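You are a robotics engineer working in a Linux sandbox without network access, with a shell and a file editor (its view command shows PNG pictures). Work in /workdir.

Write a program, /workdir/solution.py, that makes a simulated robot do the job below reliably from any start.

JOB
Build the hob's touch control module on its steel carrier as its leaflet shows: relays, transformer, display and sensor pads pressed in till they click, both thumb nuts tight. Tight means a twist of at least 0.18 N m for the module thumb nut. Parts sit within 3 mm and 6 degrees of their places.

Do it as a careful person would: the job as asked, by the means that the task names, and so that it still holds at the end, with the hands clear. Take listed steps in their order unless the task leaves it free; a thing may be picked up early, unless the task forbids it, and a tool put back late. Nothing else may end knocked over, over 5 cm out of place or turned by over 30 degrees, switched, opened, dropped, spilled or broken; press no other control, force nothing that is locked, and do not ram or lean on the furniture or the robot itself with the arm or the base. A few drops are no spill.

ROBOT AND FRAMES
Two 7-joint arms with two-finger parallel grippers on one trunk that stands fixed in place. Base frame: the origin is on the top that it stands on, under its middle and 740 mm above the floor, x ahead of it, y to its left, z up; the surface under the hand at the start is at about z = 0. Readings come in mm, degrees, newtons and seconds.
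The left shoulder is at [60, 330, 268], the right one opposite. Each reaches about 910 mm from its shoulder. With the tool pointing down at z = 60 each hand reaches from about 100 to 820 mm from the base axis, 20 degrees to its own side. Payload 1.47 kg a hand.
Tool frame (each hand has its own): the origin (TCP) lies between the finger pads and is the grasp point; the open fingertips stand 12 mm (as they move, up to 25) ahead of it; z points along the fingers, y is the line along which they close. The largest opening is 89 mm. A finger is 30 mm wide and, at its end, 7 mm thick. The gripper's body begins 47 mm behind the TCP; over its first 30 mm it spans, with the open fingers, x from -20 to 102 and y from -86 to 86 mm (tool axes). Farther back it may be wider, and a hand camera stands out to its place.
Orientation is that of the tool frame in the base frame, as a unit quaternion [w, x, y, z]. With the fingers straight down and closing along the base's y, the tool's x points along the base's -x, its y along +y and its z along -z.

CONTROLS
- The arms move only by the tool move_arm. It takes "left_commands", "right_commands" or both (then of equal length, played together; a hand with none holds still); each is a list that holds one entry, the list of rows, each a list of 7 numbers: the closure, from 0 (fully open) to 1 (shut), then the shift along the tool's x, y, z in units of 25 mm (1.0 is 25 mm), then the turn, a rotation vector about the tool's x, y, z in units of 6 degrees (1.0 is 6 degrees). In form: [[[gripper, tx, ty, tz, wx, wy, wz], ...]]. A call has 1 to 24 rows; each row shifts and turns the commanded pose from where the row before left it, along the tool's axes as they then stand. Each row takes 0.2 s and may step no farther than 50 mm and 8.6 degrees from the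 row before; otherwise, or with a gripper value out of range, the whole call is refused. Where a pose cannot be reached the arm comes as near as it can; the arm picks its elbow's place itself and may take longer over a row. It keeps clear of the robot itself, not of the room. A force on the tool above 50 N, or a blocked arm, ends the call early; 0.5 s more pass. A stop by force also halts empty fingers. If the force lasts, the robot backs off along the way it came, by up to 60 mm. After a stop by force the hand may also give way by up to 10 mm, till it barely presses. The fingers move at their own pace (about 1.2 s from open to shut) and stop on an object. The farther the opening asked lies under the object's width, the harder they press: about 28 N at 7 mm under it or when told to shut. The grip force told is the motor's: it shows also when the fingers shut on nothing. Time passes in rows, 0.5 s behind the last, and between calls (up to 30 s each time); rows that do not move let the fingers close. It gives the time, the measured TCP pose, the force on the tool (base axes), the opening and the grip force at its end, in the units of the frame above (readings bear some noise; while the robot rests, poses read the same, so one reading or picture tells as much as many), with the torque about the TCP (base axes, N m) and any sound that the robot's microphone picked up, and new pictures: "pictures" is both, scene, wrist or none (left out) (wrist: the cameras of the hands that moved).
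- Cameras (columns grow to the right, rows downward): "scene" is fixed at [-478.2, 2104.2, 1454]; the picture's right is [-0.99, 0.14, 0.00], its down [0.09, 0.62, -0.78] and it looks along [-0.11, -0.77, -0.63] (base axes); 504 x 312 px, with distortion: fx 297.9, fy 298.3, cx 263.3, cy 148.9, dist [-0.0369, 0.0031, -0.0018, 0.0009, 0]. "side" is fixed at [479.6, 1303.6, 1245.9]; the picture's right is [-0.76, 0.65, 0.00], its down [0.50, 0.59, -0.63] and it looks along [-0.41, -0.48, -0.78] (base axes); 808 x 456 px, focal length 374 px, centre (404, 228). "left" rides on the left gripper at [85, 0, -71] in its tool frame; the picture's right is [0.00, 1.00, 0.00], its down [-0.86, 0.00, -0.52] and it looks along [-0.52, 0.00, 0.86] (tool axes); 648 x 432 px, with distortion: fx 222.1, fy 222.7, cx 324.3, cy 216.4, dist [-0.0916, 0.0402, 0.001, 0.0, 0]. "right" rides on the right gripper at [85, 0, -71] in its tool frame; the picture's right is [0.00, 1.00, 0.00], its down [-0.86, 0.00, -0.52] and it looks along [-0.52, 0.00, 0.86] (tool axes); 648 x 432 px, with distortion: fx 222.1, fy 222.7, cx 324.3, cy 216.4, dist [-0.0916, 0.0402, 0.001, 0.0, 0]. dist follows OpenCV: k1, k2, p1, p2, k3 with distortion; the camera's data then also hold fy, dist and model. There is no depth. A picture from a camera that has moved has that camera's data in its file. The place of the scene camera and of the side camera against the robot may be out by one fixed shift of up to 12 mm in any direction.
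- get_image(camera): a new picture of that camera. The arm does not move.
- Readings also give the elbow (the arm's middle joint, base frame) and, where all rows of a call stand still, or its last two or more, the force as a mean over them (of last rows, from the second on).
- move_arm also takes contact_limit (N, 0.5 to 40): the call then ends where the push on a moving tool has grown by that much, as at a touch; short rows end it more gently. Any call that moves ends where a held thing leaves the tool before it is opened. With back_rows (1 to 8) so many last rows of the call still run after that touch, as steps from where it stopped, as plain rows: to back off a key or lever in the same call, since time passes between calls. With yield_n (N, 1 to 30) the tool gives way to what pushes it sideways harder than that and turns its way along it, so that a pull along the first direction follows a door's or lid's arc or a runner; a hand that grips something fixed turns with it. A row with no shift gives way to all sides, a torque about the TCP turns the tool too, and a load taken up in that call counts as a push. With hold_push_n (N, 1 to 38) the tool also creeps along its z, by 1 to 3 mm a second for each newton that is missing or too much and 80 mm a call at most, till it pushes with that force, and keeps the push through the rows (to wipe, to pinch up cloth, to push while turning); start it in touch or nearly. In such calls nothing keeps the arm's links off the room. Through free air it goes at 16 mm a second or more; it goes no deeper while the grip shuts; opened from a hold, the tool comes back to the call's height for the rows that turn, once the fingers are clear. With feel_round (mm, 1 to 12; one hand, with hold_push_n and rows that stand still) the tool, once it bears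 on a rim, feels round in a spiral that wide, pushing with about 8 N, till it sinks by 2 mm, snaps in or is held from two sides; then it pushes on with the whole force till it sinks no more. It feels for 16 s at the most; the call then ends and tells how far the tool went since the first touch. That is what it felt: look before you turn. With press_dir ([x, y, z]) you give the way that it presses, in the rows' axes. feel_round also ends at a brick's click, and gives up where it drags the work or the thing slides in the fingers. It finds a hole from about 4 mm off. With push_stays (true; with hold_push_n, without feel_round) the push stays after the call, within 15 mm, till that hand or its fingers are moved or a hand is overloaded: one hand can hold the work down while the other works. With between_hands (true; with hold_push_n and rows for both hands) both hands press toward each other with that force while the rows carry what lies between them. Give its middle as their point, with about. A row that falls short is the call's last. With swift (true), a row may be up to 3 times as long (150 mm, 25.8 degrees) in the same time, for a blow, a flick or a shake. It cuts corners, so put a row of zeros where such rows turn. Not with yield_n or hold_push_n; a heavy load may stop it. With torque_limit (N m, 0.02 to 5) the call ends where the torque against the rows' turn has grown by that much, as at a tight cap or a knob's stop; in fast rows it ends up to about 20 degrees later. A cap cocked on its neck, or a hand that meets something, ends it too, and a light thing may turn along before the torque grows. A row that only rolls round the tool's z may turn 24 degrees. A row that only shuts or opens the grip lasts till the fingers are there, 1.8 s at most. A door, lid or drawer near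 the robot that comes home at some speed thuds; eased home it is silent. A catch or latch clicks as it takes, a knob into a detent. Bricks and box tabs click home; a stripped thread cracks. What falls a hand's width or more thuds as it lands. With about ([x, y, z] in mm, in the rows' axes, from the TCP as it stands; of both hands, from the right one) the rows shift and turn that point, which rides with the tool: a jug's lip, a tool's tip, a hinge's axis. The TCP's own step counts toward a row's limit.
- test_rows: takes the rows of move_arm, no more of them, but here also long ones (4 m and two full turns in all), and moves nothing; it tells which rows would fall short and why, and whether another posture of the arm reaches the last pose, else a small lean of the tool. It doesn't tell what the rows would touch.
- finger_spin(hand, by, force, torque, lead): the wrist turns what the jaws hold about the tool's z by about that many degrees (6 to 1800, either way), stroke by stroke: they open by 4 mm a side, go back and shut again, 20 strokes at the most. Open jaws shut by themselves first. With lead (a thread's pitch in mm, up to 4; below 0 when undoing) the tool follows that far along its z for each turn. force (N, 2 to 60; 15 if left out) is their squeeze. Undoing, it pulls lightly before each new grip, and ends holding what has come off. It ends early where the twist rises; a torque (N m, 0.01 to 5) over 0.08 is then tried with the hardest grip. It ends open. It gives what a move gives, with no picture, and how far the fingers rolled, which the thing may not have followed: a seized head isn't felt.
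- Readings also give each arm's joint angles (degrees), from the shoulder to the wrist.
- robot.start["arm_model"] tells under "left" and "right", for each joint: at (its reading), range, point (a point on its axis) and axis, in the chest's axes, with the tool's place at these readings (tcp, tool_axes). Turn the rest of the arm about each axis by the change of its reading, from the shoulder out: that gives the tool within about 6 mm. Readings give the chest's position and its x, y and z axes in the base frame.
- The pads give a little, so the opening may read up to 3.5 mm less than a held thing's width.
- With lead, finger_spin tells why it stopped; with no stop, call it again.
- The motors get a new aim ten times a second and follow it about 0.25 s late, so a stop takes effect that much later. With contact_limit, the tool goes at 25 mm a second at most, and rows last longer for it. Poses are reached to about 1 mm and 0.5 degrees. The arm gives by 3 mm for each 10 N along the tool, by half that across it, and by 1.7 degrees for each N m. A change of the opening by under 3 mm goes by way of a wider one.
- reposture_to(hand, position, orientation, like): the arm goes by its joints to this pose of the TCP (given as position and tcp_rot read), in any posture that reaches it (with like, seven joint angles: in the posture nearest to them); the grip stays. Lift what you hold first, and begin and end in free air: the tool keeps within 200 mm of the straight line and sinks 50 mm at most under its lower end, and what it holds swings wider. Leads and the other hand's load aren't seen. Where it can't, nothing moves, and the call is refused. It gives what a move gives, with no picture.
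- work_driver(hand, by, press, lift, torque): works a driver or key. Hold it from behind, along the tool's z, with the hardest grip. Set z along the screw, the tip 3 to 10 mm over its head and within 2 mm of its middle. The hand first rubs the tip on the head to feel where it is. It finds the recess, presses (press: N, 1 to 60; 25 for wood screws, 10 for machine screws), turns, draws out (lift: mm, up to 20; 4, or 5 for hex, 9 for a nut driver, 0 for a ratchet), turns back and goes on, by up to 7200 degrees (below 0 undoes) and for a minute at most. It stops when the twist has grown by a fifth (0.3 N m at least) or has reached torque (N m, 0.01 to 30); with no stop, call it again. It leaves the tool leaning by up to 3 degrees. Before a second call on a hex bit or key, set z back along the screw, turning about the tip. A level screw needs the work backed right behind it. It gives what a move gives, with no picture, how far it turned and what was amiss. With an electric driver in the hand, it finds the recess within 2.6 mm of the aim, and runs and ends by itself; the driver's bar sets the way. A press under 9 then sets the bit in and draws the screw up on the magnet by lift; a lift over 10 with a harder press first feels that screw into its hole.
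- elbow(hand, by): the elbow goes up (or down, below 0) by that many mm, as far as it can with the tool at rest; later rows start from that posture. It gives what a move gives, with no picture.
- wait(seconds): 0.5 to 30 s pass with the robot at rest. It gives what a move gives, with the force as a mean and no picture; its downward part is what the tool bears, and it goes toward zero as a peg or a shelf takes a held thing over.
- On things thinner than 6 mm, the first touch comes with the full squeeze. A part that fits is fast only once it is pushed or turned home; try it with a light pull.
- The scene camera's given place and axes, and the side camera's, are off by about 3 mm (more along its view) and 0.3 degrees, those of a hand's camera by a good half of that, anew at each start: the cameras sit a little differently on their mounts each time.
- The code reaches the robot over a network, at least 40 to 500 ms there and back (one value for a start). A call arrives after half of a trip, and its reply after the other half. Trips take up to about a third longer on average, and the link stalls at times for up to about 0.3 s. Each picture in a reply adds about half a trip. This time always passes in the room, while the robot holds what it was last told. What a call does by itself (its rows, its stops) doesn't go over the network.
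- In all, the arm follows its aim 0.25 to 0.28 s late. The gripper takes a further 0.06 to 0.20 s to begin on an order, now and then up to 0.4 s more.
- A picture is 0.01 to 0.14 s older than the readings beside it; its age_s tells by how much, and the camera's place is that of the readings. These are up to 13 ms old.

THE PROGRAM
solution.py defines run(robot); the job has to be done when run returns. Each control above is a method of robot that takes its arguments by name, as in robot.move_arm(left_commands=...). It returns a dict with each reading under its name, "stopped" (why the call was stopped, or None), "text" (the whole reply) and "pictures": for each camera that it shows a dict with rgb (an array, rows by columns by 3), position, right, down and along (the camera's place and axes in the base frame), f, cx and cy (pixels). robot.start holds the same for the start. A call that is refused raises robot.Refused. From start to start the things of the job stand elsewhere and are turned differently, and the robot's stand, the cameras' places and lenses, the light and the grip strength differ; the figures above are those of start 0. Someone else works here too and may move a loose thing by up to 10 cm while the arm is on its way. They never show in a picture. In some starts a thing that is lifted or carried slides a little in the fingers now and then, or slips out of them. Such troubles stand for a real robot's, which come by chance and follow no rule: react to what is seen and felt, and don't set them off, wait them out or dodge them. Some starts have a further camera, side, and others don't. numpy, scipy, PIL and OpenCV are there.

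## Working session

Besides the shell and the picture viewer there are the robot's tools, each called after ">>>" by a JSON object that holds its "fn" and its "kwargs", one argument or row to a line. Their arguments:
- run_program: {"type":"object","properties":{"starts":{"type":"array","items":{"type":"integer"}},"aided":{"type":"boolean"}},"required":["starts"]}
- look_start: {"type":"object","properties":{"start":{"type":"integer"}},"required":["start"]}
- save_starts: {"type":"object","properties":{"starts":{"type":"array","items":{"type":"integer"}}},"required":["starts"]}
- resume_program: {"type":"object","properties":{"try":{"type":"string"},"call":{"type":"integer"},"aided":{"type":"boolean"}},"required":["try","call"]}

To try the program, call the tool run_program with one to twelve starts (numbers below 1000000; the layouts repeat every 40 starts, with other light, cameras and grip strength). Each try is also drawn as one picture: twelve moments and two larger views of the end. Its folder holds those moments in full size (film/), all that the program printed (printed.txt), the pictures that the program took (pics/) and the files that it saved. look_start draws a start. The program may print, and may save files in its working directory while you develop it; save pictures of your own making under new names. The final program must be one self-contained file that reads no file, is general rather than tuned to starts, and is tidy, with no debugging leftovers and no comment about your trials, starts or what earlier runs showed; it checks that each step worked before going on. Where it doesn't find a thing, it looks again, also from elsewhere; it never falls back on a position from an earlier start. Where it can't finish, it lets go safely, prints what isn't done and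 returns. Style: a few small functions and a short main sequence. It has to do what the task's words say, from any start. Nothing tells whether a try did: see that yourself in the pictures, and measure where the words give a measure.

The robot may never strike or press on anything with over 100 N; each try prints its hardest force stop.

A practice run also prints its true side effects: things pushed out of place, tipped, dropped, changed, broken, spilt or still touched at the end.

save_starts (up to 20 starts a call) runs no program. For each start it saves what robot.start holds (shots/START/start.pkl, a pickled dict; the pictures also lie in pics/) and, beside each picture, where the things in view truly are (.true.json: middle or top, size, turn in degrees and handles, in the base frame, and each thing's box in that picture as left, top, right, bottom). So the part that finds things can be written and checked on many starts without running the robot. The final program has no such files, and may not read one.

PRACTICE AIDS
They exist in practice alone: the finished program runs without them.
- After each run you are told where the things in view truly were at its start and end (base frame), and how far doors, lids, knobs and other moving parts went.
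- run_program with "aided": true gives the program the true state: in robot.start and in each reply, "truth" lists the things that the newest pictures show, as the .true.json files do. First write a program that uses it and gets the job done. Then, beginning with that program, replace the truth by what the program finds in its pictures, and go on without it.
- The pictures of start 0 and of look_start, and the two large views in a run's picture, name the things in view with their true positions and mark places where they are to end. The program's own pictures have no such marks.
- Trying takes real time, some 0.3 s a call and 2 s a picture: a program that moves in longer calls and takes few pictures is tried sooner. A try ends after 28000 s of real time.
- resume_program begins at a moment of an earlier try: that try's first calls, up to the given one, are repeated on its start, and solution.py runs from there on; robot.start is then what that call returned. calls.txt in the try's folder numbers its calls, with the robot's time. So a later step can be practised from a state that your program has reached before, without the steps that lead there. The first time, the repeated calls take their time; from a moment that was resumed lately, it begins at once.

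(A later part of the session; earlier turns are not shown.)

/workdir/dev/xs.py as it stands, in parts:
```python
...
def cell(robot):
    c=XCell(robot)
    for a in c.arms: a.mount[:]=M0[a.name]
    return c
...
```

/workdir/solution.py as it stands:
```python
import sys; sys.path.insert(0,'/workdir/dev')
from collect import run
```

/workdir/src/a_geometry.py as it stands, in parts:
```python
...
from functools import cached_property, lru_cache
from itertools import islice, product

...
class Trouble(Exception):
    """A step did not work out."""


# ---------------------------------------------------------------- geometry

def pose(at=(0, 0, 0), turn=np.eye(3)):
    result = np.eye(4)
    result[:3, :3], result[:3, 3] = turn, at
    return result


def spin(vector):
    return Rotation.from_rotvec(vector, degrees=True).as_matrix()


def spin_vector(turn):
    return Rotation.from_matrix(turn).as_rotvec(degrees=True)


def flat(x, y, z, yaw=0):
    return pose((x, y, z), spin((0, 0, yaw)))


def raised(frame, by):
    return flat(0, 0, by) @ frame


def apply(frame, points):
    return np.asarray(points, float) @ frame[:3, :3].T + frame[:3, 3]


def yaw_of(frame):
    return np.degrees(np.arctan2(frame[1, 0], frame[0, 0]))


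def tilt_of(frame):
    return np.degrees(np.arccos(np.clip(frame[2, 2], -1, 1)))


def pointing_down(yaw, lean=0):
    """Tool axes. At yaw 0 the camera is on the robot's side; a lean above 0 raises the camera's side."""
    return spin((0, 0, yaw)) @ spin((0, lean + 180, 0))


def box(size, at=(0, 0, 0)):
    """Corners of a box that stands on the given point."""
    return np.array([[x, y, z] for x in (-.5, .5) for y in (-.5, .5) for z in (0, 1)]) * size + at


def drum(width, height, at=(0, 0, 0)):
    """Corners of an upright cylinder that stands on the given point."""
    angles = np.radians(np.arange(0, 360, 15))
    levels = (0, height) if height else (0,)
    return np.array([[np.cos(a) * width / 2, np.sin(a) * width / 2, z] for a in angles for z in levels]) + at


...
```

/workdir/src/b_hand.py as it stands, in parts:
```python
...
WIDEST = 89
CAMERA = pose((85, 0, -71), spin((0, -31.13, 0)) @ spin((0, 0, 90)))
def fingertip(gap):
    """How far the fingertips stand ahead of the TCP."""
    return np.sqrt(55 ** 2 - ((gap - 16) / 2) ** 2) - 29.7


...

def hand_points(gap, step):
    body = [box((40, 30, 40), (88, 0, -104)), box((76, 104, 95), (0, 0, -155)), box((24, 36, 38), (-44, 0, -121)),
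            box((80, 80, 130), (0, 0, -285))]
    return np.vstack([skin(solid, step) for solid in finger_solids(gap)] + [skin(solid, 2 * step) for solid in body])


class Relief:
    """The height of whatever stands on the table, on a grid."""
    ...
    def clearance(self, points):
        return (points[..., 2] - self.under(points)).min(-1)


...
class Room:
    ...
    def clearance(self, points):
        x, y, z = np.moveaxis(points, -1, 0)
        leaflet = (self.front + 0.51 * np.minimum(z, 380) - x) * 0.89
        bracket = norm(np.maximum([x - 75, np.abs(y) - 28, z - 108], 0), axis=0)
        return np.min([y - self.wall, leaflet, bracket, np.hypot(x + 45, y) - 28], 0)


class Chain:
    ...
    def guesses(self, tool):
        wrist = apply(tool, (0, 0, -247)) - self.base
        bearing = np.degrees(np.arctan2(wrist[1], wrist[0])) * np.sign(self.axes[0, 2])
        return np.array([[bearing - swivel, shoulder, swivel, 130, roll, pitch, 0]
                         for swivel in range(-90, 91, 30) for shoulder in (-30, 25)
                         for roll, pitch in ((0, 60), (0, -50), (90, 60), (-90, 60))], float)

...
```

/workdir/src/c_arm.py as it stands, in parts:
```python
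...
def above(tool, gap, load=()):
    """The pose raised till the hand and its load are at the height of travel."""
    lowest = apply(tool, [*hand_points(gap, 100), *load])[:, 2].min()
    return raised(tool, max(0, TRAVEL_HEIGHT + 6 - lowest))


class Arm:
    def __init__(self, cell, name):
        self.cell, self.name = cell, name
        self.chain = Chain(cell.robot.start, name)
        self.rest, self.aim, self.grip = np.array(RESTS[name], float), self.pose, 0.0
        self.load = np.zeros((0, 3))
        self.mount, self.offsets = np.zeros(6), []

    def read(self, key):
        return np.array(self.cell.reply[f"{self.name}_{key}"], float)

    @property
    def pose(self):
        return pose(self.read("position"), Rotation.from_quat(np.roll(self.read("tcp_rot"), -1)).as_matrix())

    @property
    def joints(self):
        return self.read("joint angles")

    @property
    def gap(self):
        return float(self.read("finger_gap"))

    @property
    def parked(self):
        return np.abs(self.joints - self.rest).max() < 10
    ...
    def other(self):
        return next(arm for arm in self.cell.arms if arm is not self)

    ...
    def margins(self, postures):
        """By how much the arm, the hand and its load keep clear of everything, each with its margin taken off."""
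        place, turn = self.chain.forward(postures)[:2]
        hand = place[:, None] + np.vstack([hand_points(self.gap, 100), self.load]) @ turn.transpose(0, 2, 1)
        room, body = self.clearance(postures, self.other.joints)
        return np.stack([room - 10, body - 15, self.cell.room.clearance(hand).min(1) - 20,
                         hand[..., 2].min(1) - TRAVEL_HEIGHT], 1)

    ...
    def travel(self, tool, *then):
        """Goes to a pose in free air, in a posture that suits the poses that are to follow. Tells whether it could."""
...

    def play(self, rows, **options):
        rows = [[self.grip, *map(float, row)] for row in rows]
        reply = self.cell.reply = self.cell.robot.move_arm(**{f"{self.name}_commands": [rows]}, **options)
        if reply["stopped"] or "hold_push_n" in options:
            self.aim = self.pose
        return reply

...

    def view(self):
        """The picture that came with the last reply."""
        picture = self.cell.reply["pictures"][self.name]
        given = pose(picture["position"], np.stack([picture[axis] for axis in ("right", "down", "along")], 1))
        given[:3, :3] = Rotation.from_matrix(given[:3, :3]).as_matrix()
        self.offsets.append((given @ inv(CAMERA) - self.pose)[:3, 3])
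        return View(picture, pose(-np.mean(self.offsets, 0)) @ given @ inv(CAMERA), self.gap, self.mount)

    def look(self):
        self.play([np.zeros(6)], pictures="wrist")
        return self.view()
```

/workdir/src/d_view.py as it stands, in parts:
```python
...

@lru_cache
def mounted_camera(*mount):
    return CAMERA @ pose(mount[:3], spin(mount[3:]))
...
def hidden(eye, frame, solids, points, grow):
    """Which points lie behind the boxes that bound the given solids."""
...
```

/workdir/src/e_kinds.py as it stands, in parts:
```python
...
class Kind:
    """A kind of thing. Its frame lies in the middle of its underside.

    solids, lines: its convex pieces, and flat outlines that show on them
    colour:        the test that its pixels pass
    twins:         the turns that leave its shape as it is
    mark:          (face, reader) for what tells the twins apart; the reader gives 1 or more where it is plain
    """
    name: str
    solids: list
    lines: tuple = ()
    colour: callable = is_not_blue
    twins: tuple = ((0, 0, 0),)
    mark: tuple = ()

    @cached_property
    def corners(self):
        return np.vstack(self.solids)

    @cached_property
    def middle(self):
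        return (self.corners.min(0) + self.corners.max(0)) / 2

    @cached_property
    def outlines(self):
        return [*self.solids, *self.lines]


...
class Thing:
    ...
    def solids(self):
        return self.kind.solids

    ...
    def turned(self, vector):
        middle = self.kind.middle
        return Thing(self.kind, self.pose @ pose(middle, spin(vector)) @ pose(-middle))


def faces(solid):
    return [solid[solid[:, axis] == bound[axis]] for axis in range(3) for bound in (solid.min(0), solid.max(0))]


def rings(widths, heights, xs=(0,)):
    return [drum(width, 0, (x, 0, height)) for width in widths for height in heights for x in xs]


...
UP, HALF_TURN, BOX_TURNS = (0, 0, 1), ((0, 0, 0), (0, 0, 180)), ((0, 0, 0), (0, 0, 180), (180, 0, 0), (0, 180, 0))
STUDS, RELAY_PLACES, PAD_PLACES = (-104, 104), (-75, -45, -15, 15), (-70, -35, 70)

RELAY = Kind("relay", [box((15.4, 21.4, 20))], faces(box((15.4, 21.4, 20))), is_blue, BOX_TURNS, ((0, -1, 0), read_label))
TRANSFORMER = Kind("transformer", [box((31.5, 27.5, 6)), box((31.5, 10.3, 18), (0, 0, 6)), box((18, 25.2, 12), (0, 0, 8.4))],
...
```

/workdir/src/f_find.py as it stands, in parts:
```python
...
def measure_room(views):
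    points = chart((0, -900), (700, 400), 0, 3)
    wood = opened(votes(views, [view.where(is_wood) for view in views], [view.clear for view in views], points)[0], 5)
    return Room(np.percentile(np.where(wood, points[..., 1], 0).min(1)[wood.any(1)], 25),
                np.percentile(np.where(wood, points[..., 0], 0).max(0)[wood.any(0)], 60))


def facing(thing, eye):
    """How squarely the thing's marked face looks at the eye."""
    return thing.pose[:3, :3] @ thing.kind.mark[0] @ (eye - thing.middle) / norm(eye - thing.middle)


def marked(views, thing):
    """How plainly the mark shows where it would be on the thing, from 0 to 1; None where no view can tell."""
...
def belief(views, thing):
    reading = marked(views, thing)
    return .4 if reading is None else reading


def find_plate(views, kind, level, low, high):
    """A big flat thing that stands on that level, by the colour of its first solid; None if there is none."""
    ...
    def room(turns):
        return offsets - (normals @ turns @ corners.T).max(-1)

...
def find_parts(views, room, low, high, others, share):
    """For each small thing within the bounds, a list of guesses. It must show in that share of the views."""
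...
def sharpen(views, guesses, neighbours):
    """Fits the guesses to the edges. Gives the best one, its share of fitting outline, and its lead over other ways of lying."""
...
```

```bash
cd /workdir; for r in 014 015 019 023 024; do echo == $r; cat runs/${r}_start0/solution.py | head -50; cut -c1-250 runs/${r}_start0/printed.txt | head -24; done
```

```text
== 014
import sys; sys.path.insert(0,'/workdir/dev')
from xs import *
def run(robot):
    c=cell(robot); L,R=c.arms
    B=flat(365.5,106.3,28,164.3)
    # lying relay, top presumably toward 109: grip with the camera on the bottom's side -> upside down
    Rt=pointing_down(109,-10)
    T=pose(np.array((223.3,-17.3,8))-Rt@(0,0,fingertip(22)-3.3),Rt)
    P=take(R,T,22,'lying'); snap(R,'lying_held')
    Rt=pointing_down(90,65); T=pose(np.array((200,110,12))-Rt@(0,0,fingertip(22)-3.3),Rt)
    put(R,T,22); vs=close_looks(R,(200,110,10),'flipped',(0,90,180,270)); tr(c,'relay')
    T,q=fit(vs,flat(200,110,0,90),MODEL['relay'],(5,5,.1,.1,.1,5),reaches=(10,6,4,2,1.5)); print(desc(T),q)
    G=T@pose((0,0,6+fingertip(22)),pointing_down(0)); P=take(R,G,22); held=inv(P)@T
    insert(R,B@flat(-15,0,-1),held,22,'relay'); R.press(25); show(R,'harder'); snap(R,'x'); tr(c,'relay')
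    R.jaws(34); R.shift((0,0,70))
    # transformer
    T=pose((308.15,-41.78,9.3),Rotation.from_euler('xyz',(-3.1,9.02,69.24),degrees=True).as_matrix())
    g=pose((0,0,9+fingertip(26)),pointing_down(0)); P=take(R,T@g,28,'trafo'); snap(R,'trafo_held')
    T=flat(200,110,0,90); put(R,T@g,28,'trafo'); vs=close_looks(R,(200,110,10),'trafo',(0,90,180,270)); tr(c,'transf')
    T,q=fit(vs,T,MODEL['transformer'],(5,5,.1,.1,.1,5),reaches=(6,4,2,1.5)); print(desc(T),q)
    P=take(R,T@g,28); held=inv(P)@T
    insert(R,B@flat(60,0,-1),held,28,'trafo',err=(1.5,1.5)); tr(c,'transf'); R.press(25); show(R,'harder'); snap(R,'x'); tr(c,'transf')
    R.jaws(40); R.shift((0,0,70))
grip lying 141.8 [222.7 -19.8  30.1] F [-0.9, -0.4, 0.7] T [0.02, -0.02, 0.03] gap 21.9 28.2 []
Traceback (most recent call last):
  File "solution.py", line 11, in run
    put(R,T,22); vs=close_looks(R,(200,110,10),'flipped',(0,90,180,270)); tr(c,'relay')
    ~~~^^^^^^^^
  File "/workdir/dev/xs.py", line 24, in put
    a.travel(above(T,125),T); a.move(raised(T,10)); a.move(raised(T,-4),step=4,contact_limit=2); show(a,'put '+tag); a.jaws(width+14); a.move(above(T))
    ~~~~~~~~^^^^^^^^^^^^^^^^
  File "/workdir/src/c_arm.py", line 103, in travel
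    raise Trouble(f"the {self.name} arm cannot reach {tool[:3, 3].round()}")
x.Trouble: the right arm cannot reach [200. 130. 149.]
== 015
import sys; sys.path.insert(0,'/workdir/dev')
from xs import *
def run(robot):
    c=cell(robot); L,R=c.arms
    B=flat(365.5,106.3,28,164.3)
    # lying relay, top presumably toward 109: grip with the camera on the bottom's side -> upside down
    Rt=pointing_down(109,-10)
    T=pose(np.array((223.3,-17.3,8))-Rt@(0,0,fingertip(22)-3.3),Rt)
    P=take(R,T,22,'lying'); snap(R,'lying_held')
    Rt=pointing_down(75,65); T=pose(np.array((365,-220,21))-Rt@(0,0,fingertip(22)-3.3),Rt)
    put(R,T,22); vs=close_looks(R,(365,-220,19),'flipped',(75,165,255,345)); tr(c,'relay')
    T,q=fit(vs,flat(365,-220,9,75),MODEL['relay'],(5,5,.1,.1,.1,5),reaches=(10,6,4,2,1.5)); print(desc(T),q)
    G=T@pose((0,0,6+fingertip(22)),pointing_down(0)); P=take(R,G,22); held=inv(P)@T
    insert(R,B@flat(-15,0,-1),held,22,'relay'); R.press(25); show(R,'harder'); snap(R,'x'); tr(c,'relay')
    R.jaws(34); R.shift((0,0,70))
    # transformer
    T=pose((308.15,-41.78,9.3),Rotation.from_euler('xyz',(-3.1,9.02,69.24),degrees=True).as_matrix())
    g=pose((0,0,9+fingertip(26)),pointing_down(0)); P=take(R,T@g,28,'trafo'); snap(R,'trafo_held')
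    T=flat(200,110,0,90); put(R,T@g,28,'trafo'); vs=close_looks(R,(200,110,10),'trafo',(0,90,180,270)); tr(c,'transf')
    T,q=fit(vs,T,MODEL['transformer'],(5,5,.1,.1,.1,5),reaches=(6,4,2,1.5)); print(desc(T),q)
    P=take(R,T@g,28); held=inv(P)@T
    insert(R,B@flat(60,0,-1),held,28,'trafo',err=(1.5,1.5)); tr(c,'transf'); R.press(25); show(R,'harder'); snap(R,'x'); tr(c,'transf')
    R.jaws(40); R.shift((0,0,70))
grip lying 141.9 [223.6 -21.1  29.9] F [-0.3, -0.2, 0.9] T [-0.01, 0.0, 0.01] gap 22.1 27.6 []
put  151.0 [ 371.6 -202.2   33.6] F [0.1, -0.8, 1.4] T [0.01, -0.01, 0.03] gap 22.1 28.2 ["stopped in row 4 (right hand): the force on the tool changed by as much as was asked; the commanded pose now lies on the row's line, as far along as t"]
   truth [([179.0, -171.0, 10.0], -115.0, 0, [0.0, 20.0]), ([409.0, 94.0, 37.0], 165.0, 0, [27.0, 47.0]), ([367.0, -217.0, 19.0], 75.0, 180, [9.0, 29.0]), ([150.0, -53.0, 10.0], -71.0, 0, [0.0, 20.0])]
[ 366.55 -216.77    9.83   -0.01    0.03   74.93] 0.708029197080292
grip  180.2 [ 366.2 -215.1   41.7] F [0.6, 0.0, -0.5] T [0.01, 0.02, 0.01] gap 22.2 28.1 []
seat tcp [378.28 101.91  58.87]
relay touch 190.2 [377.3 100.1  63.5] F [0.0, 0.1, 0.5] T [0.01, -0.01, 0.0] gap 22.2 27.8 ["stopped in row 3 (right hand): the force on the tool changed by as much as was asked; the commanded pose now lies on the row's line, as far along as t"]
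relay feel 200.2 [380.6 103.8  59.4] F [-0.6, -0.7, 2.8] T [-0.01, -0.02, -0.02] gap 22.2 27.9 ['the right tool went since the first touch: [2.6, 2.0, -3.9]', 'stopped in row 4 (right hand): it sank and bears again, or is held from two sides; the com
harder 202.6 [380.9 104.3  58.9] F [-9.5, -12.3, 28.1] T [-0.36, 0.18, -0.04] gap 22.2 27.7 []
   truth [([179.0, -171.0, 10.0], -115.0, 0, [0.0, 20.0]), ([410.0, 95.0, 37.0], 165.0, 0, [27.0, 47.0]), ([382.0, 104.0, 37.0], 164.0, 179, [26.0, 47.0]), ([150.0, -53.0, 10.0], -71.0, 0, [0.0, 20.0])]
grip trafo 216.6 [307.3 -36.3  44.4] F [-0.2, 0.3, -0.1] T [0.0, 0.01, -0.02] gap 25.6 28.1 []
put trafo 225.9 [198.7 109.8  35.7] F [0.0, -0.2, 0.0] T [0.03, 0.0, -0.02] gap 25.6 27.5 ["stopped in row 4 (right hand): the force on the tool changed by as much as was asked; the commanded pose now lies on the row's line, as far along as t"]
   truth [([199.0, 110.0, 12.0], 90.0, 0, [0.0, 24.0])]
[198.9  110.21   1.07   0.     0.    90.14] 0.7883435582822086
grip  260.9 [198.7 110.3  36. ] F [0.8, -0.9, 2.3] T [-0.02, -0.04, -0.02] gap 26.1 27.7 []
seat tcp [309.1  123.86  61.93]
trafo touch 269.9 [309.7 123.4  66.9] F [-0.2, 0.2, -0.2] T [-0.01, -0.01, 0.02] gap 26.1 27.8 ["stopped in row 3 (right hand): the force on the tool changed by as much as was asked; the commanded pose now lies on the row's line, as far along as t"]
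trafo feel 277.0 [306.4 122.   63.1] F [0.6, -0.9, 0.5] T [0.03, 0.04, -0.02] gap 26.1 28.3 ['the right tool went since the first touch: [-3.7, -2.1, -3.8]', 'heard: snap', 'stopped in row 4 (right hand): it sank and bears again, or is held from two 
   truth [([306.0, 122.0, 39.0], 164.0, 0, [27.0, 51.0])]
harder 279.4 [307.3 123.9  62.9] F [-4.8, -9.2, 26.8] T [-0.33, 0.21, -0.02] gap 26.1 27.3 []
   truth [([307.0, 124.0, 39.0], 164.0, 0, [27.0, 51.0])]
== 019
import sys; sys.path.insert(0,'/workdir/dev')
from xs import *
def run(robot):
    c=cell(robot); L,R=c.arms
    L.park(); print('left',L.joints,L.chain.balls(L.joints[None])[0])
    def test(a,p,yaw,lean=0):
        T=pose(p,pointing_down(yaw,lean)); q,cost=a.plan(T)
        if q is None: print(p,yaw,'no plan'); return
        try: a.reposture(T,q); res='ok dq %.0f'%np.abs(a.joints-q).max()
        except robot.Refused as e: res=str(e)
        m=a.chain.balls(q[None])[0][0]
        print(a.name,p,yaw,'dist %.0f pole'%a.distance(q[None],a.other.joints)[0],norm(m[:,:2],axis=1).round(),q.round(),res)
    R.travel(pose((250,100,150),pointing_down(90)))
    for p in ((200,130,150),(160,130,150),(160,60,150),(160,0,150),(130,0,150),(110,0,150),(130,-60,150),(100,-100,150),(60,-120,150),(20,-140,150)): test(R,p,90)
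    T=pose((135,610,430),pointing_down(255)); T=pose((60+130,330+400,400),pointing_down(255)); L.swing(T,L.plan(T)[0]); print('left',L.joints,L.chain.balls(L.joints[None])[0])
    R.travel(pose((250,100,150),pointing_down(90)))
    for p in ((200,130,150),(160,130,150),(160,180,150),(190,220,150),(210,260,150),(130,130,150),(110,130,150)): test(R,p,90)
    R.travel(pose((300,-300,150),pointing_down(180)))
    for p in ((250,-300,150),(220,-300,150),(200,-300,150),(180,-300,150),(160,-300,150)): test(R,p,180)
    for p in ((200,-300,100),(180,-300,100),(160,-300,100),(140,-300,100)): test(R,p,180,-20)
    for p in ((200,-300,100),(180,-300,100),(160,-300,100),(140,-300,100)): test(R,p,20,25)
left [-72.4 -32.2  -1.7 112.8  -0.9  99.5   1.2] [[[ 24.66 223.96 543.88]
  [ 68.9  380.48 610.04]
  [113.14 536.99 676.21]
  [134.02 609.85 578.96]
  [140.41 633.94 499.11]]]
right (200, 130, 150) 90 dist 48 pole [252. 154. 184. 239. 226.] [ 91.   8. -19. 122.   3.  51. 161.] ok dq 2
right (160, 130, 150) 90 dist -34 pole [241. 169. 244. 206. 191.] [ 43.  46.  59.  86. 139. -71.  18.] it found no way there; nothing moved
right (160, 60, 150) 90 dist -14 pole [281. 171. 190. 171. 164.] [ 29.  35.  66. 106. 144. -63.  18.] ok dq 1
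right (160, 0, 150) 90 dist 21 pole [309. 184. 160. 160. 162.] [ 13.  25.  75. 120. 151. -57.  14.] ok dq 1
right (130, 0, 150) 90 dist 7 pole [300. 164. 128. 130. 132.] [ 15.  24.  77. 122. 151. -56.  18.] ok dq 0
right (110, 0, 150) 90 dist 5 pole [261. 134. 133. 110. 113.] [ 44.  11.  42. 121. 171. -52.   1.] ok dq 2
right (130, -60, 150) 90 dist 120 pole [229. 136. 201. 143. 155.] [ -23.  -38.   76.  137. -137.  -62.  -65.] ok dq 1
right (100, -100, 150) 90 dist 131 pole [284. 169. 177. 141. 160.] [  -5.  -37.   63.  145. -142.  -60.  -60.] it found no way there; nothing moved
right (60, -120, 150) 90 dist 132 pole [328. 190. 148. 134. 157.] [   5.  -45.   58.  151. -138.  -64.  -58.] it found no way there; nothing moved
right (20, -140, 150) 90 dist 159 pole [368. 217. 128. 141. 166.] [  5.  47. 125. 154. 138. -65.  72.] it found no way there; nothing moved
left [-70.   -9.5  -1.7  98.8  -0.3  90.8   3.2] [[[ 59.63 333.75 565.62]
  [113.1  495.94 606.45]
  [166.58 658.13 647.28]
  [190.32 730.11 550.05]
  [196.78 754.2  470.2 ]]]
right (200, 130, 150) 90 dist 123 pole [252. 154. 184. 239. 226.] [ 91.   8. -19. 122.   3.  51. 161.] ok dq 3
right (160, 130, 150) 90 dist 7 pole [241. 169. 244. 206. 191.] [ 43.  46.  59.  86. 139. -71.  18.] it found no way there; nothing moved
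right (160, 180, 150) 90 dist 89 pole [348. 233. 218. 241. 223.] [  14.   47.   81.  109.  -50.   71. -158.] ok dq 2
right (190, 220, 150) 90 dist 75 pole [330. 241. 260. 291. 272.] [  21.   52.   77.   97.  -53.   75. -161.] it found no way there; nothing moved
== 023
import sys,re; sys.path.insert(0,'/workdir/dev')
from xs import *
def run(robot):
    c=cell(robot); L,R=c.arms
    def probe(a,base,bearing,z,yaw,lean=0,r0=290):
        u=np.array([np.cos(np.radians(bearing)),np.sin(np.radians(bearing)),0]); Rt=pointing_down(yaw,lean)
        T0=pose(base+u*r0+(0,0,z),Rt)
        try: a.travel(raised(T0,150-z),T0)
        except Trouble as e: print(e); return
        rows=[[.6,*(Rt.T@(0,0,z-150)/25),0,0,0]]+[[.6,*(Rt.T@(-u*10)/25),0,0,0]]*23
        t=robot.test_rows(**{a.name+'_commands':[rows]})['text']
        m=re.search(r'\(row (\d+): (.*?); short by ([\d.]+) mm and ([\d.]+)',t)
        if not m: print(a.name,base,bearing,z,yaw,t[:80]); return
        r=r0-10*(int(m[1])-1)+float(m[3]); T=pose(base+u*r+(0,0,z),Rt)
        q,ok=a.chain.inverse(T,a.joints[None]); 
        print(a.name,base[:2],'bearing',bearing,'z',z,'yaw',yaw,lean,'-> r',r,m[2][:45],m[4],'model',a.clearance(q,a.other.joints)[1],q[0].round(),t[t.find('degrees;'):][9:70])
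    for a in c.arms: a.jaws(36)
    lb,rb=np.array([60,330,0.]),np.array([60,-330,0.])
    for z in (30,100):
        for bearing,yaw in ((-60,120),(-60,30),(-90,90)): probe(R,lb,bearing,z,yaw+(0 if bearing==-60 else 20))
    for z in (30,100):
        for bearing,yaw in ((-60,120),(-60,30),(-20,160)): probe(L,lb,bearing,z,yaw)
    for bearing,yaw,lean in ((60,240,0),(0,180,0),(0,270,0),(0,180,-20),(60,240,-20)): probe(L,rb,bearing,30,yaw,lean)
    for bearing,yaw,lean in ((60,240,0),(0,180,0),(0,90,0),(0,180,-20),(60,240,-20),(30,50,60)): probe(R,rb,bearing,30,yaw,lean,250)
right [ 60. 330.] bearing -60 z 30 yaw 120 0 -> r 121.0 the arm would meet the other arm 0.0 model [23.95] [ 71.  33.  14. 107. -12.  41. 152.] no clear posture reaches the last pose from here)
right [ 60. 330.] bearing -60 z 30 yaw 30 0 -> r 146.0 the arm would meet the robot's body 0.0 model [28.76] [  67.   30.   16.  112.  -13.   39. -119.] no clear posture reaches the last pose from here)
the right arm cannot get to [ 60.  40. 150.]
right [ 60. 330.] bearing -60 z 100 yaw 120 0 -> r 161.0 the arm would meet the other arm 0.0 model [55.73] [ 58.  22.  24. 113. -12.  47. 149.] no clear posture reaches the last pose from here)
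right [ 60. 330.] bearing -60 z 100 yaw 30 0 -> r 161.0 the arm would meet the other arm 0.0 model [45.53] [  58.   22.   25.  113.  -12.   47. -120.] no clear posture reaches the last pose from here)
the right arm cannot get to [ 60.  40. 150.]
left [ 60. 330.] bearing -60 z 30 yaw 120 0 -> r 195.0 the arm would meet the robot's body 0.0 model [28.74] [ 24. -42.  59. 180.  59.  43. -35.] no clear posture reaches the last pose from here)
left [ 60. 330.] bearing -60 z 30 yaw 30 0 -> r 195.0 the arm would meet the robot's body 0.0 model [28.37] [  25.  -42.   58.  180.   58.   42. -125.] no clear posture reaches the last pose from here)
left [ 60. 330.] bearing -20 z 30 yaw 160 0 -> r 195.0 the arm would meet the robot's body 0.0 model [29.5] [-17. -44.  61. 180.  61.  44. -36.] no clear posture reaches the last pose from here)
left [ 60. 330.] bearing -60 z 100 yaw 120 0 -> r 139.0 joint 2, 4 at its end (1 is at the shoulder) 0.0 model [6.65] [ 59. -85.   1. 188.   1.  78.  -1.] no clear posture reaches the last pose from here)
left [ 60. 330.] bearing -60 z 100 yaw 30 0 -> r 139.0 joint 2, 4 at its end (1 is at the shoulder) 0.0 model [6.5] [ 60. -85.  -0. 188.  -0.  78. -90.] no clear posture reaches the last pose from here)
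left [ 60. 330.] bearing -20 z 100 yaw 160 0 -> r 139.0 joint 2, 4 at its end (1 is at the shoulder) 0.0 model [6.84] [ 20. -85.   1. 188.   1.  78.  -0.] no clear posture reaches the last pose from here)
left [  60. -330.] bearing 60 z 30 yaw 240 0 -> r 120.0 the arm would meet the other arm 0.0 model [8.03] [ 66.  34.  20. 107. -16.  42. 155.] no clear posture reaches the last pose from here)
the left arm cannot get to [ 350. -330.  150.]
the left arm cannot get to [ 350. -330.  150.]
the left arm cannot get to [ 350. -330.  150.]
left [  60. -330.] bearing 60 z 30 yaw 240 -20 -> r 92.0 the arm would meet the robot's body 0.0 model [-42.94] [ 87.  31.  -3. 115.  37.  21. 112.] no clear posture reaches the last pose from here)
right [  60. -330.] bearing 60 z 30 yaw 240 0 -> r 188.0 the arm would meet the robot's body 0.0 model [-12.07] [ 34. -39.  47. 182.  50.  38. -28.] no clear posture reaches the last pose from here)
right [  60. -330.] bearing 0 z 30 yaw 180 0 -> r 180.0 joint 4 at its end (1 is at the shoulder) 0.0 model [-9.45] [-16. -39.  35. 185.  39.  35. -21.] no clear posture reaches the last pose from here)
right [  60. -330.] bearing 0 z 30 yaw 90 0 -> r 180.0 joint 4 at its end (1 is at the shoulder) 0.0 model [-8.96] [-15. -39.  33. 185.  37.  35.  70.] no clear posture reaches the last pose from here)
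right [  60. -330.] bearing 0 z 30 yaw 180 -20 -> r 99.0 the arm would meet the robot's body 0.0 model [8.93] [-11. -40.  19. 185.  16.  55. -10.] no clear posture reaches the last pose from here)
right [  60. -330.] bearing 60 z 30 yaw 240 -20 -> r 91.0 the arm would meet the robot's body 0.0 model [-2.93] [ 44. -45.  30. 186.  26.  59. -15.] no clear posture reaches the last pose from here)
right [  60. -330.] bearing 30 z 30 yaw 50 60 -> r 114.0 the arm would meet the robot's body 0.0 model [74.8] [104.  30. -55. 150.  15.  75. 156.] no clear posture reaches the last pose from here)
== 024
import sys; sys.path.insert(0,'/workdir/dev')
from xs import *
def run(robot):
    c=cell(robot); L,R=c.arms
    C=flat(363.3,108,0,164.2)
    a=R
    g=pose((0,0,10+fingertip(26)),pointing_down(0)); take(a,flat(376.3,-21,0,90)@g,26,'nut'); put(a,flat(365,-220,9,180)@g,26)
    vs=close_looks(a,(365,-220,16),'nut',(90,180,270)); T,q=fit(vs,flat(365,-220,9,180),MODEL['nut'],(4,4,1,.1,.1,.1),reaches=(6,4,2,1.5)); print(desc(T),q); T[2,3]=9
    g=pose((0,0,5+fingertip(26)),pointing_down(0)); P=take(a,T@g,26,'nut'); held=inv(P)@T; v=snap(a,'nut_held')
    T2,q=fit([v],v.tool@held,MODEL['nut'],(2,2,.5,.1,.1,.1)); print(desc(held),desc(inv(v.tool)@T2),q); held[:2,3]=(inv(v.tool)@T2)[:2,3]
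    G=min((C@flat(104,0,74,y)@inv(held) for y in range(0,360,30)),key=lambda t:a.cost(t))
    a.travel(raised(G,40),G); a.move(raised(G,8)); e=(a.pose-a.aim)[:3,3]; a.move(flat(-e[0],-e[1],0)@raised(G,5),step=5); snap(a,'nut_hover'); print('top tcp',G[:3,3]); tr(c,'nut')
    a.shift((0,0,-12),step=3,contact_limit=3); show(a,'touch'); snap(a,'nut_touch'); tr(c,'nut')
    a.press(5,feel_round=3); show(a,'feel'); snap(a,'nut_feel'); tr(c,'nut'); tr(c,'carrier'); print(a.joints)
    t=time.time()
    c.reply=robot.finger_spin(hand=a.name,by=720,force=15,torque=0.25,lead=1.0); show(a,'spin'); print(time.time()-t,a.joints); a.aim=a.pose; a.grip=1-a.gap/89; snap(a,'nut_spin'); tr(c,'nut'); tr(c,'carrier')
grip nut 407.4 [375.8 -20.1  35.8] F [0.6, 0.2, 1.3] T [0.04, 0.03, -0.02] gap 25.3 28.6 []
put  415.5 [ 365.4 -219.4   44.9] F [0.2, 0.7, 0.6] T [-0.01, -0.01, 0.0] gap 25.3 28.0 ["stopped in row 5 (right hand): the force on the tool changed by as much as was asked; the commanded pose now lies on the row's line, as far along as t"]
[ 366.9  -219.53   10.      0.      0.    180.  ] 0.8666666666666667
grip nut 436.3 [ 366.9 -218.5   37.9] F [-0.2, -0.3, 0.3] T [-0.03, -0.05, -0.02] gap 25.0 27.9 []
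[   0.      0.98   28.9   179.89   -0.   -180.  ] [  -1.01    0.02   28.05  179.9    -0.03 -180.  ] 1.0
top tcp [263.9  137.08 102.9 ]
   truth [([457.0, -91.0, 8.0], 168.0, 12, [-2.0, 18.0]), ([264.0, 137.0, 88.0], 150.0, 0, [81.0, 95.0])]
touch 447.8 [263.8 136.   97.3] F [0.3, -0.2, -1.2] T [0.01, 0.04, -0.02] gap 25.0 28.0 []
   truth [([457.0, -91.0, 8.0], 168.0, 12, [-2.0, 18.0]), ([264.0, 136.0, 75.0], 151.0, 0, [68.0, 82.0])]
feel 466.0 [261.9 133.4  94.3] F [10.1, 0.8, 3.8] T [0.07, -0.01, 0.01] gap 24.1 27.8 ['the right tool went since the first touch: [-1.5, -3.0, -0.3]']
   truth [([457.0, -91.0, 8.0], 168.0, 12, [-2.0, 18.0]), ([262.0, 133.0, 73.0], 153.0, 0, [66.0, 80.0])]
   truth [([362.0, 106.0, 37.0], 165.0, 0, [0.0, 74.0])]
[ 65.1  16.4   1.6 120.   -1.5  42.7  26.7]
spin 517.8 [261.6 132.7  92.4] F [1.0, 0.4, -0.7] T [0.02, -0.01, -0.02] gap 37.1 0.1 ['fingers rolled: 720.0', 'strokes: 6']
102.9294261932373 [ 69.6  16.8  -3.3 119.7   1.4  43.1  24.8]
   truth [([457.0, -91.0, 8.0], 168.0, 12, [-2.0, 18.0]), ([262.0, 133.0, 71.0], 153.0, 0, [64.0, 78.0])]
   truth [([362.0, 106.0, 37.0], 165.0, 0, [0.0, 74.0])]
```

```bash
cd /workdir; mkdir -p backup; cp -r src backup/src_ctx3
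python - <<'E'
import re
def sub(f,a,b,n=1):
    s=open(f).read(); assert a in s,(f,a); open(f,'w').write(s.replace(a,b,n))
# ---- hand
sub('src/b_hand.py','def hand_points(gap, step):','@lru_cache\ndef hand_points(gap, step):')
# ---- kinds
f='src/e_kinds.py'
sub(f,'''    mark:          (face, reader) for what tells the twins apart; the reader gives 1 or more where it is plain
    """''','''    mark:          (face, reader) for what tells the twins apart; the reader gives 1 or more where it is plain
    widths:        its width between the fingers, for each yaw of the tool at which it can be held
    waist:         the heights between which the fingers may hold it
    turns:         the yaws with which it fits its seat
    """''')
sub(f,'''    mark: tuple = ()
''','''    mark: tuple = ()
    widths: dict = None
    waist: tuple = (0, 3)
    turns: tuple = (0,)
''')
s=open(f).read()
i=s.index('RELAY = Kind(')
s=s[:i].rstrip('\n')+'''
ALL_ROUND = range(0, 360, 30)

RELAY = Kind("relay", [box((15.4, 21.4, 20))], faces(box((15.4, 21.4, 20))), is_blue, BOX_TURNS, ((0, -1, 0), read_label),
             {0: 22, 180: 22, 90: 16, 270: 16}, (0, 20), (0, 180))
TRANSFORMER = Kind("transformer", [box((31.5, 27.5, 6)), box((31.5, 10.3, 18), (0, 0, 6)), box((18, 25.2, 12), (0, 0, 8.4))],
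                   [box((31.5, 10.3, 0), (0, 0, 24))], mark=(UP, read_coil),
                   widths={0: 26, 180: 26, 90: 32, 270: 32}, waist=(8, 20), turns=(0, 180))
SPACER = Kind("spacer", [drum(15, 30)], rings((6.6, 15), (0, 30)), is_grey, BOX_TURNS[::2], (),
              dict.fromkeys(ALL_ROUND, 15), (0, 30), ALL_ROUND)
NUT = Kind("thumb nut", [drum(26.3, 9, (0, 0, 5)), drum(12.5, 5)], rings([6.4], (0, 14)) + rings([26.3], (5, 14)), is_yellow,
           widths=dict.fromkeys(ALL_ROUND, 26), waist=(5, 14), turns=ALL_ROUND)
DISPLAY = Kind("display", [box((40, 18, 14))], [box((37, 15, 0), (0, 0, 14)), *faces(box((40, 18, 14)))[:4]], is_grey,
               BOX_TURNS[::2], (UP, read_digits), {0: 18, 180: 18, 90: 40, 270: 40}, (4, 14), (0, 180))
PAD = Kind("sensor pad", [drum(15.6, 15)], rings([15.6], (0, 15)), is_grey, BOX_TURNS[::2], ((0, 0, -1), read_hole),
           dict.fromkeys(ALL_ROUND, 16), (0, 15), ALL_ROUND)

CARRIER = Kind("carrier", [box((249.5, 67.3, 3), (0, 0, 12)), box((269, 89.5, 12)), box((69.5, 12, 12), (-70, -38, 12)),
                           *(drum(5.8, 59, (x, 0, 15)) for x in STUDS)], (), is_black, HALF_TURN, (UP, read_terminal))
POWER_BOARD = Kind("power board", [box((240, 56, 3)), box((36.6, 32.6, 4), (60, 0, 3)),
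                                   *(box((20.6, 26.6, 4), (x, 0, 3)) for x in RELAY_PLACES)],
                   rings([15], [3], STUDS), is_brown, HALF_TURN, widths={0: 56, 180: 56})
TOUCH_BOARD = Kind("touch board", [box((240, 56, 3)), box((44.6, 22.6, 4), (18, 0, 3)),
                                   *(drum(3, 7, (x, 0, 3)) for x in PAD_PLACES)],
                   rings([15], [3], STUDS) + rings([21], [3], PAD_PLACES), is_green, HALF_TURN, widths={0: 56, 180: 56})
MAT = Kind("mat", [box((238, 218, 1), (0, 0, 8)), box((250, 230, 8)), *(drum(5, 12, (x, 80, 9)) for x in (-90, -30))],
           (), is_mat, HALF_TURN, (UP, read_pegs))
RACK = Kind("rack", [box((290, 245, 12)), *(box((16, 200, 12), (x, 0, 12)) for x in (-60, 60))])
COLUMN = Kind("column", [drum(128, 14), drum(92, 90)])
POLE = Kind("pole", [drum(102, 60), box((135, 56, 48), (8, 0, 60))])
MAT_TOP, RACK_TOP = 9, 24
BOARDS, CLICKING = (POWER_BOARD, TOUCH_BOARD), (RELAY, TRANSFORMER, DISPLAY, PAD)


'''
open(f,'w').write(s)
# ---- arm
f='src/c_arm.py'
sub(f,'hand_points(gap, 100), *load','hand_points(round(gap), 100), *load')
sub(f,'hand_points(self.gap, 100), self.load','hand_points(round(self.gap), 100), self.load')
sub(f,'''        self.load = np.zeros((0, 3))
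''','''        self.held = self.source = None
''')
sub(f,'''    @property
    def parked(self):''','''    @property
    def load(self):
        """The corners of what the hand holds, in the tool's frame."""
        return apply(self.held.pose, self.held.kind.corners) if self.held else np.zeros((0, 3))

    @property
    def parked(self):''')
s=open(f).read()
i=s.index('    def play(self'); j=s.index('    def view(self')
s=s[:i]+'''    def approach(self, tool):
        """Goes to free air above a pose. Tells whether it could, and the pose is in reach from there."""
        return self.travel(above(tool, self.gap, self.load), tool) and "every row is in reach" in self.cell.robot.test_rows(
            **self.commands(self.rows(tool, 30)))["text"]

    def commands(self, rows):
        return {f"{self.name}_commands": [[[self.grip, *map(float, row)] for row in rows]]}

    def rows(self, tool, step):
        """Rows that lead straight to a pose."""
        shift, twist = tool[:3, 3] - self.aim[:3, 3], spin_vector(self.aim[:3, :3].T @ tool[:3, :3])
        count = min(int(max(norm(shift) / step, norm(twist) / 8)) + 1, 23)
        return [np.r_[(self.aim[:3, :3] @ spin(twist * row / count)).T @ shift / 25, twist / 6] / count
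                for row in range(count)] + [np.zeros(6)]

    def play(self, rows, **options):
        reply = self.cell.reply = self.cell.robot.move_arm(**self.commands(rows), **options)
        self.clicked |= "heard: snap" in reply["text"]
        if reply["stopped"] or "hold_push_n" in options:
            self.aim = self.pose
        return reply

    def move(self, tool, step=30, **options):
        """Goes straight to a pose. Tells whether it got there without a stop."""
        rows, self.aim = self.rows(tool, step), tool
        return not self.play(rows, **options)["stopped"]

    def lower(self, by, limit):
        """Goes straight down till it touches something. Tells whether it went all the way."""
        return self.move(raised(self.aim, -by), 4, contact_limit=limit)

    def settle(self, tool):
        """Goes to a pose nearby, and makes up for what the arm then lacks."""
        for _ in range(4):
            if np.abs(apply(tool, self.extent) - apply(self.pose, self.extent))[:, :2].max() < .35:
                return
            if not self.move(tool @ inv(self.pose) @ self.aim, 6, contact_limit=8):
                raise Trouble(f"the {self.name} hand met something")

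    def jaws(self, gap):
        self.grip = float(np.clip(1 - gap / WIDEST, 0, 1))
        self.play([np.zeros(6)])

    def press(self, force, **options):
        self.play(np.zeros((4, 6)), hold_push_n=force, **options)

    def lift(self):
        """Goes straight up, till the hand and its load are above everything on the table."""
        tool = above(self.aim, self.gap, self.load)
        return tool[2, 3] < self.aim[2, 3] + 2 or self.move(tool)

'''+s[j:]
s=s.replace('''        self.held = self.source = None
''','''        self.held, self.source, self.clicked = None, None, False
''').replace('''    @property
    def parked(self):''','''    @property
    def extent(self):
        return np.vstack([self.load, (0, 0, fingertip(self.gap))])

    @property
    def parked(self):''')
open(f,'w').write(s)
E
cat > src/g_cell.py <<'E'
# ---------------------------------------------------------------- looking around

def viewpoint(point, yaw, lean, height, slant):
    """The tool's pose at that height from which the camera sees the point at that angle from the vertical."""
    turn = pointing_down(yaw, lean)
    eye = turn @ CAMERA[:3, 3]
    back = (height + eye[2] - point[2]) * np.tan(np.radians(slant))
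    return pose((*(point - spin((0, 0, yaw)) @ (back, 0, 0) - eye)[:2], height), turn)


def angle_between(a, b):
    return np.degrees(np.arccos(np.clip(a @ b / norm(a) / norm(b), -1, 1)))


class Cell:
    """The robot and what it knows of its table."""

    def __init__(self, robot):
        self.robot, self.reply = robot, robot.start
        self.arms = [Arm(self, name) for name in ("left", "right")]
        self.room = measure_room([arm.view() for arm in self.arms])
        self.fixtures = [Thing(POLE, pose()), *(Thing(COLUMN, pose(arm.chain.base)) for arm in self.arms)]
        self.origin, self.fitted, self.plates, self.parts = pose(), [(CARRIER, pose())], {}, []
        self.leans = cycle((20, 5, 30))

    @property
    def module(self):
        return [Thing(kind, self.origin @ seat) for kind, seat in self.fitted]

    @property
    def deck(self):
        """The kind and the seat of the module's uppermost plate."""
        return [(kind, seat) for kind, seat in self.fitted if kind in (CARRIER, *BOARDS)][-1]

    @property
    def furniture(self):
        """The big things that loose parts are not expected on."""
        return [*self.fixtures, *self.module, *(plate for plate in self.plates.values() if plate.kind is not MAT)]

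    def relief(self, margin, without=None):
        things = *self.fixtures, *self.module, *self.plates.values(), *self.parts
        return Relief([thing for thing in things if thing is not without], margin)

    def neighbours(self, part):
        return [other for other in self.parts if other is not part and norm(other.middle - part.middle) < 80]

    def forget(self, thing):
        self.parts = [part for part in self.parts if part is not thing]
        self.plates.pop(thing.kind, None)

    def align(self, views, held=(), **options):
        """Corrects the module's place from its uppermost plate. Tells whether that was where it was expected."""
        kind, seat = self.deck
        upper = [thing for thing in self.module if thing.pose[2, 3] > seat[2, 3]]
        frame, share = fit(views, self.origin @ seat, kind.outlines, (3, 3, 0, 0, 0, 1.5), (7, 4, 2.5, 1.5, 1.5),
                           blockers=[*upper, *held], **options)
        if share > .35:
            self.origin = frame @ inv(seat)
        return share > .35

    def viewpoints(self, point, yaws, styles, arms=None):
        """Feasible ways to look at a point, as (cost, arm, tool). A style is lean, height and slant."""
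        relief, hand, options = self.relief(14), hand_points(WIDEST, 15), []
        for (rank, style), yaw in product(enumerate(styles), yaws):
            tool = viewpoint(point, yaw, *style)
            rise = max(0, 20 - relief.clearance(apply(tool, hand)))
            tool = viewpoint(point, yaw, style[0], style[1] + rise, style[2])
            eye = apply(tool, CAMERA[:3, 3])
            if (rise < 70 and self.room.clearance(apply(tool, hand)).min() > 15
                    and not any(hidden(eye, thing.pose, thing.solids[1:], [point], -6) for thing in self.fixtures)):
                options += [(arm.cost(tool) + rank + rise / 40, arm, tool) for arm in arms or self.arms]
        return [option for option in options if option[0] < np.inf]

    def look_from(self, options, count, views=(), point=None):
        """Adds views from the cheapest of the options; with a point, from all round it."""
        def drawback(option):
            cost, arm, tool = option
            way = None if point is None else (apply(tool, CAMERA[:3, 3]) - point)[:2]
            crowding = 0 if point is None else sum(
                max(angle - 130, 115 - angle) / 22 for angle in (angle_between(way, (view.eye - point)[:2]) for view in views))
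            return cost + crowding + 1.5 * arm.parked

        views, options, count = list(views), list(options), count + len(views)
        while options and len(views) < count:
            _, arm, tool = options.pop(np.argmin([drawback(option) for option in options]))
            if arm.gap < WIDEST - 5:
                arm.jaws(WIDEST)
            if arm.travel(above(tool, WIDEST), tool):
                if arm.move(tool):
                    views.append(arm.look())
                arm.lift()
        return views

    def look_round(self, point, styles=((-10, 140, 35), (10, 160, 20)), arms=None, views=()):
        return self.look_from(self.viewpoints(point, ALL_ROUND, styles, arms), 3, views, point)

    def overlook(self):
        """Views of the whole table from above, each time from elsewhere."""
        views, style = [], (next(self.leans), 215, 10)
        for row, y in enumerate(np.linspace(430, self.room.wall + 170, int((260 - self.room.wall) / 220) + 2)):
            for x in (self.room.front - 140, 160)[::(-1) ** row]:
                options = self.viewpoints(np.array((x, y, 0)), range(0, 360, 45), [style], [self.arms[int(y < -20)]])
                views = self.look_from(options, 1, views)
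        return views

    def survey(self):
        """Finds everything on the table."""
        low, high, (deck, seat) = (-50, self.room.wall), (self.room.front, 700), self.deck
        levels = {deck: seat[2, 3], **{board: RACK_TOP for board in BOARDS if board not in dict(self.fitted)}}
        for _ in range(3):
            views = self.overlook()
            found = {kind: find_plate(views, kind, level, low, high) for kind, level in levels.items()}
            if all(found.values()):
                break
        else:
            raise Trouble("the carrier or a board is not to be seen")
        self.origin = found.pop(deck).pose @ inv(seat)
        self.plates |= found
        if mat := find_plate(views, MAT, 0, low, high):
            self.plates[MAT] = mat
        if RACK not in self.plates:
            first, second = (self.plates[board].pose for board in BOARDS)
            self.plates[RACK] = Thing(RACK, flat(*(first + second)[:2, 3] / 2, 0, yaw_of(first)))
            self.calibrate()
        self.parts = [guesses[0][1] for guesses in find_parts(views, self.room, low, high, self.furniture, .75)]

    def calibrate(self):
        """Learns how each hand's camera sits, from views of the carrier."""
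        for arm in self.arms[::-1]:
            if not self.align(self.look_round(self.module[0].middle, arms=[arm]), calibrate=True):
                raise Trouble("the carrier is not where it was seen")

    def examine(self, point):
        """Looks closely at what is there and at its neighbours. Gives the part nearest to the point, if any."""
        point, views = np.r_[point[:2], 12], []
        for _ in range(2):
            views = self.look_round(point, [(-10, 62, 35), (0, 110, 20)], views=views)
            found = find_parts(views, self.room, point - 70, point + 70, self.furniture, .8)
            found.sort(key=lambda guesses: norm(guesses[0][1].middle - point))
            near = [guesses[0][1] for guesses in found if norm(guesses[0][1].middle - point) < 55]
            self.parts = near + [part for part in self.parts if norm(part.middle - point) > 45
                                 and all(norm(part.middle - other.middle) > 15 for other in near)]
            if not near or norm(near[0].middle - point) > 25 or not near[0].kind.widths:
                return None
            self.parts[0], share, lead = sharpen(views, found[0], near[1:])
            if share > .55 and lead > .08:
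                break
        self.parts[0] = self.which_way_up(self.parts[0], views)
        return self.parts[0]

    def which_way_up(self, part, views):
        """The twin of the part that bears its mark. Takes further views of faces that may hold it."""
        twins = [part.turned(twin) for twin in part.kind.twins]
        for twin in twins * bool(part.kind.mark):
            face = twin.pose[:3, :3] @ twin.kind.mark[0]
            if max(marked(views, other) or 0 for other in twins) < 1 and abs(face[2]) < .6 and all(
                    facing(twin, view.eye) < .7 for view in views):
                yaws = np.degrees(np.arctan2(-face[1], -face[0])) + np.array([0, -20, 20])
                views += self.look_from(self.viewpoints(twin.middle, yaws, [(-20, 55, 55), (-10, 62, 42)]), 1)
        return max(twins, key=lambda twin: belief(views, twin) + .05 * twin.pose[2, 2])

    def find_part(self, kind):
        """A loose part of that kind, seen from close by. Where none was made out, it looks at other things too."""
        for doubt in (0, 0, 1, 2):
            places = [(int(part.kind is not kind) + int(part.kind.colour not in (kind.colour, is_not_blue)),
                       tilt_of(part.pose) % 180 > 5, part.middle) for part in self.parts]
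            for unlikeness, _, place in sorted(places, key=lambda place: place[:2]):
                part = self.examine(place) if unlikeness <= doubt else None
                if part and part.kind is kind:
                    return part
                if not part and not unlikeness and not doubt:
                    break
            self.survey()
        raise Lost(f"no {kind.name} is to be found")

    def find_board(self, kind):
        board = self.plates[kind]
        board.pose, share = fit(self.look_round(board.middle), board.pose, kind.outlines, (3, 3, 0, 0, 0, 1.5), (7, 4, 2.5, 1.5, 1.5))
        if share < .35:
            raise Trouble(f"the {kind.name} is not where it was seen")
        return board


E
sed -i 's/from itertools import islice, product/from itertools import cycle, islice, product/' src/a_geometry.py
python - <<'E'
f='/workdir/src/a_geometry.py'; s=open(f).read()
s=s.replace('''    """A step did not work out."""
''','''    """A step did not work out."""


class Lost(Exception):
    """There is no use in trying a step again."""
''');open(f,'w').write(s)
E
```

```text
(no output)
```

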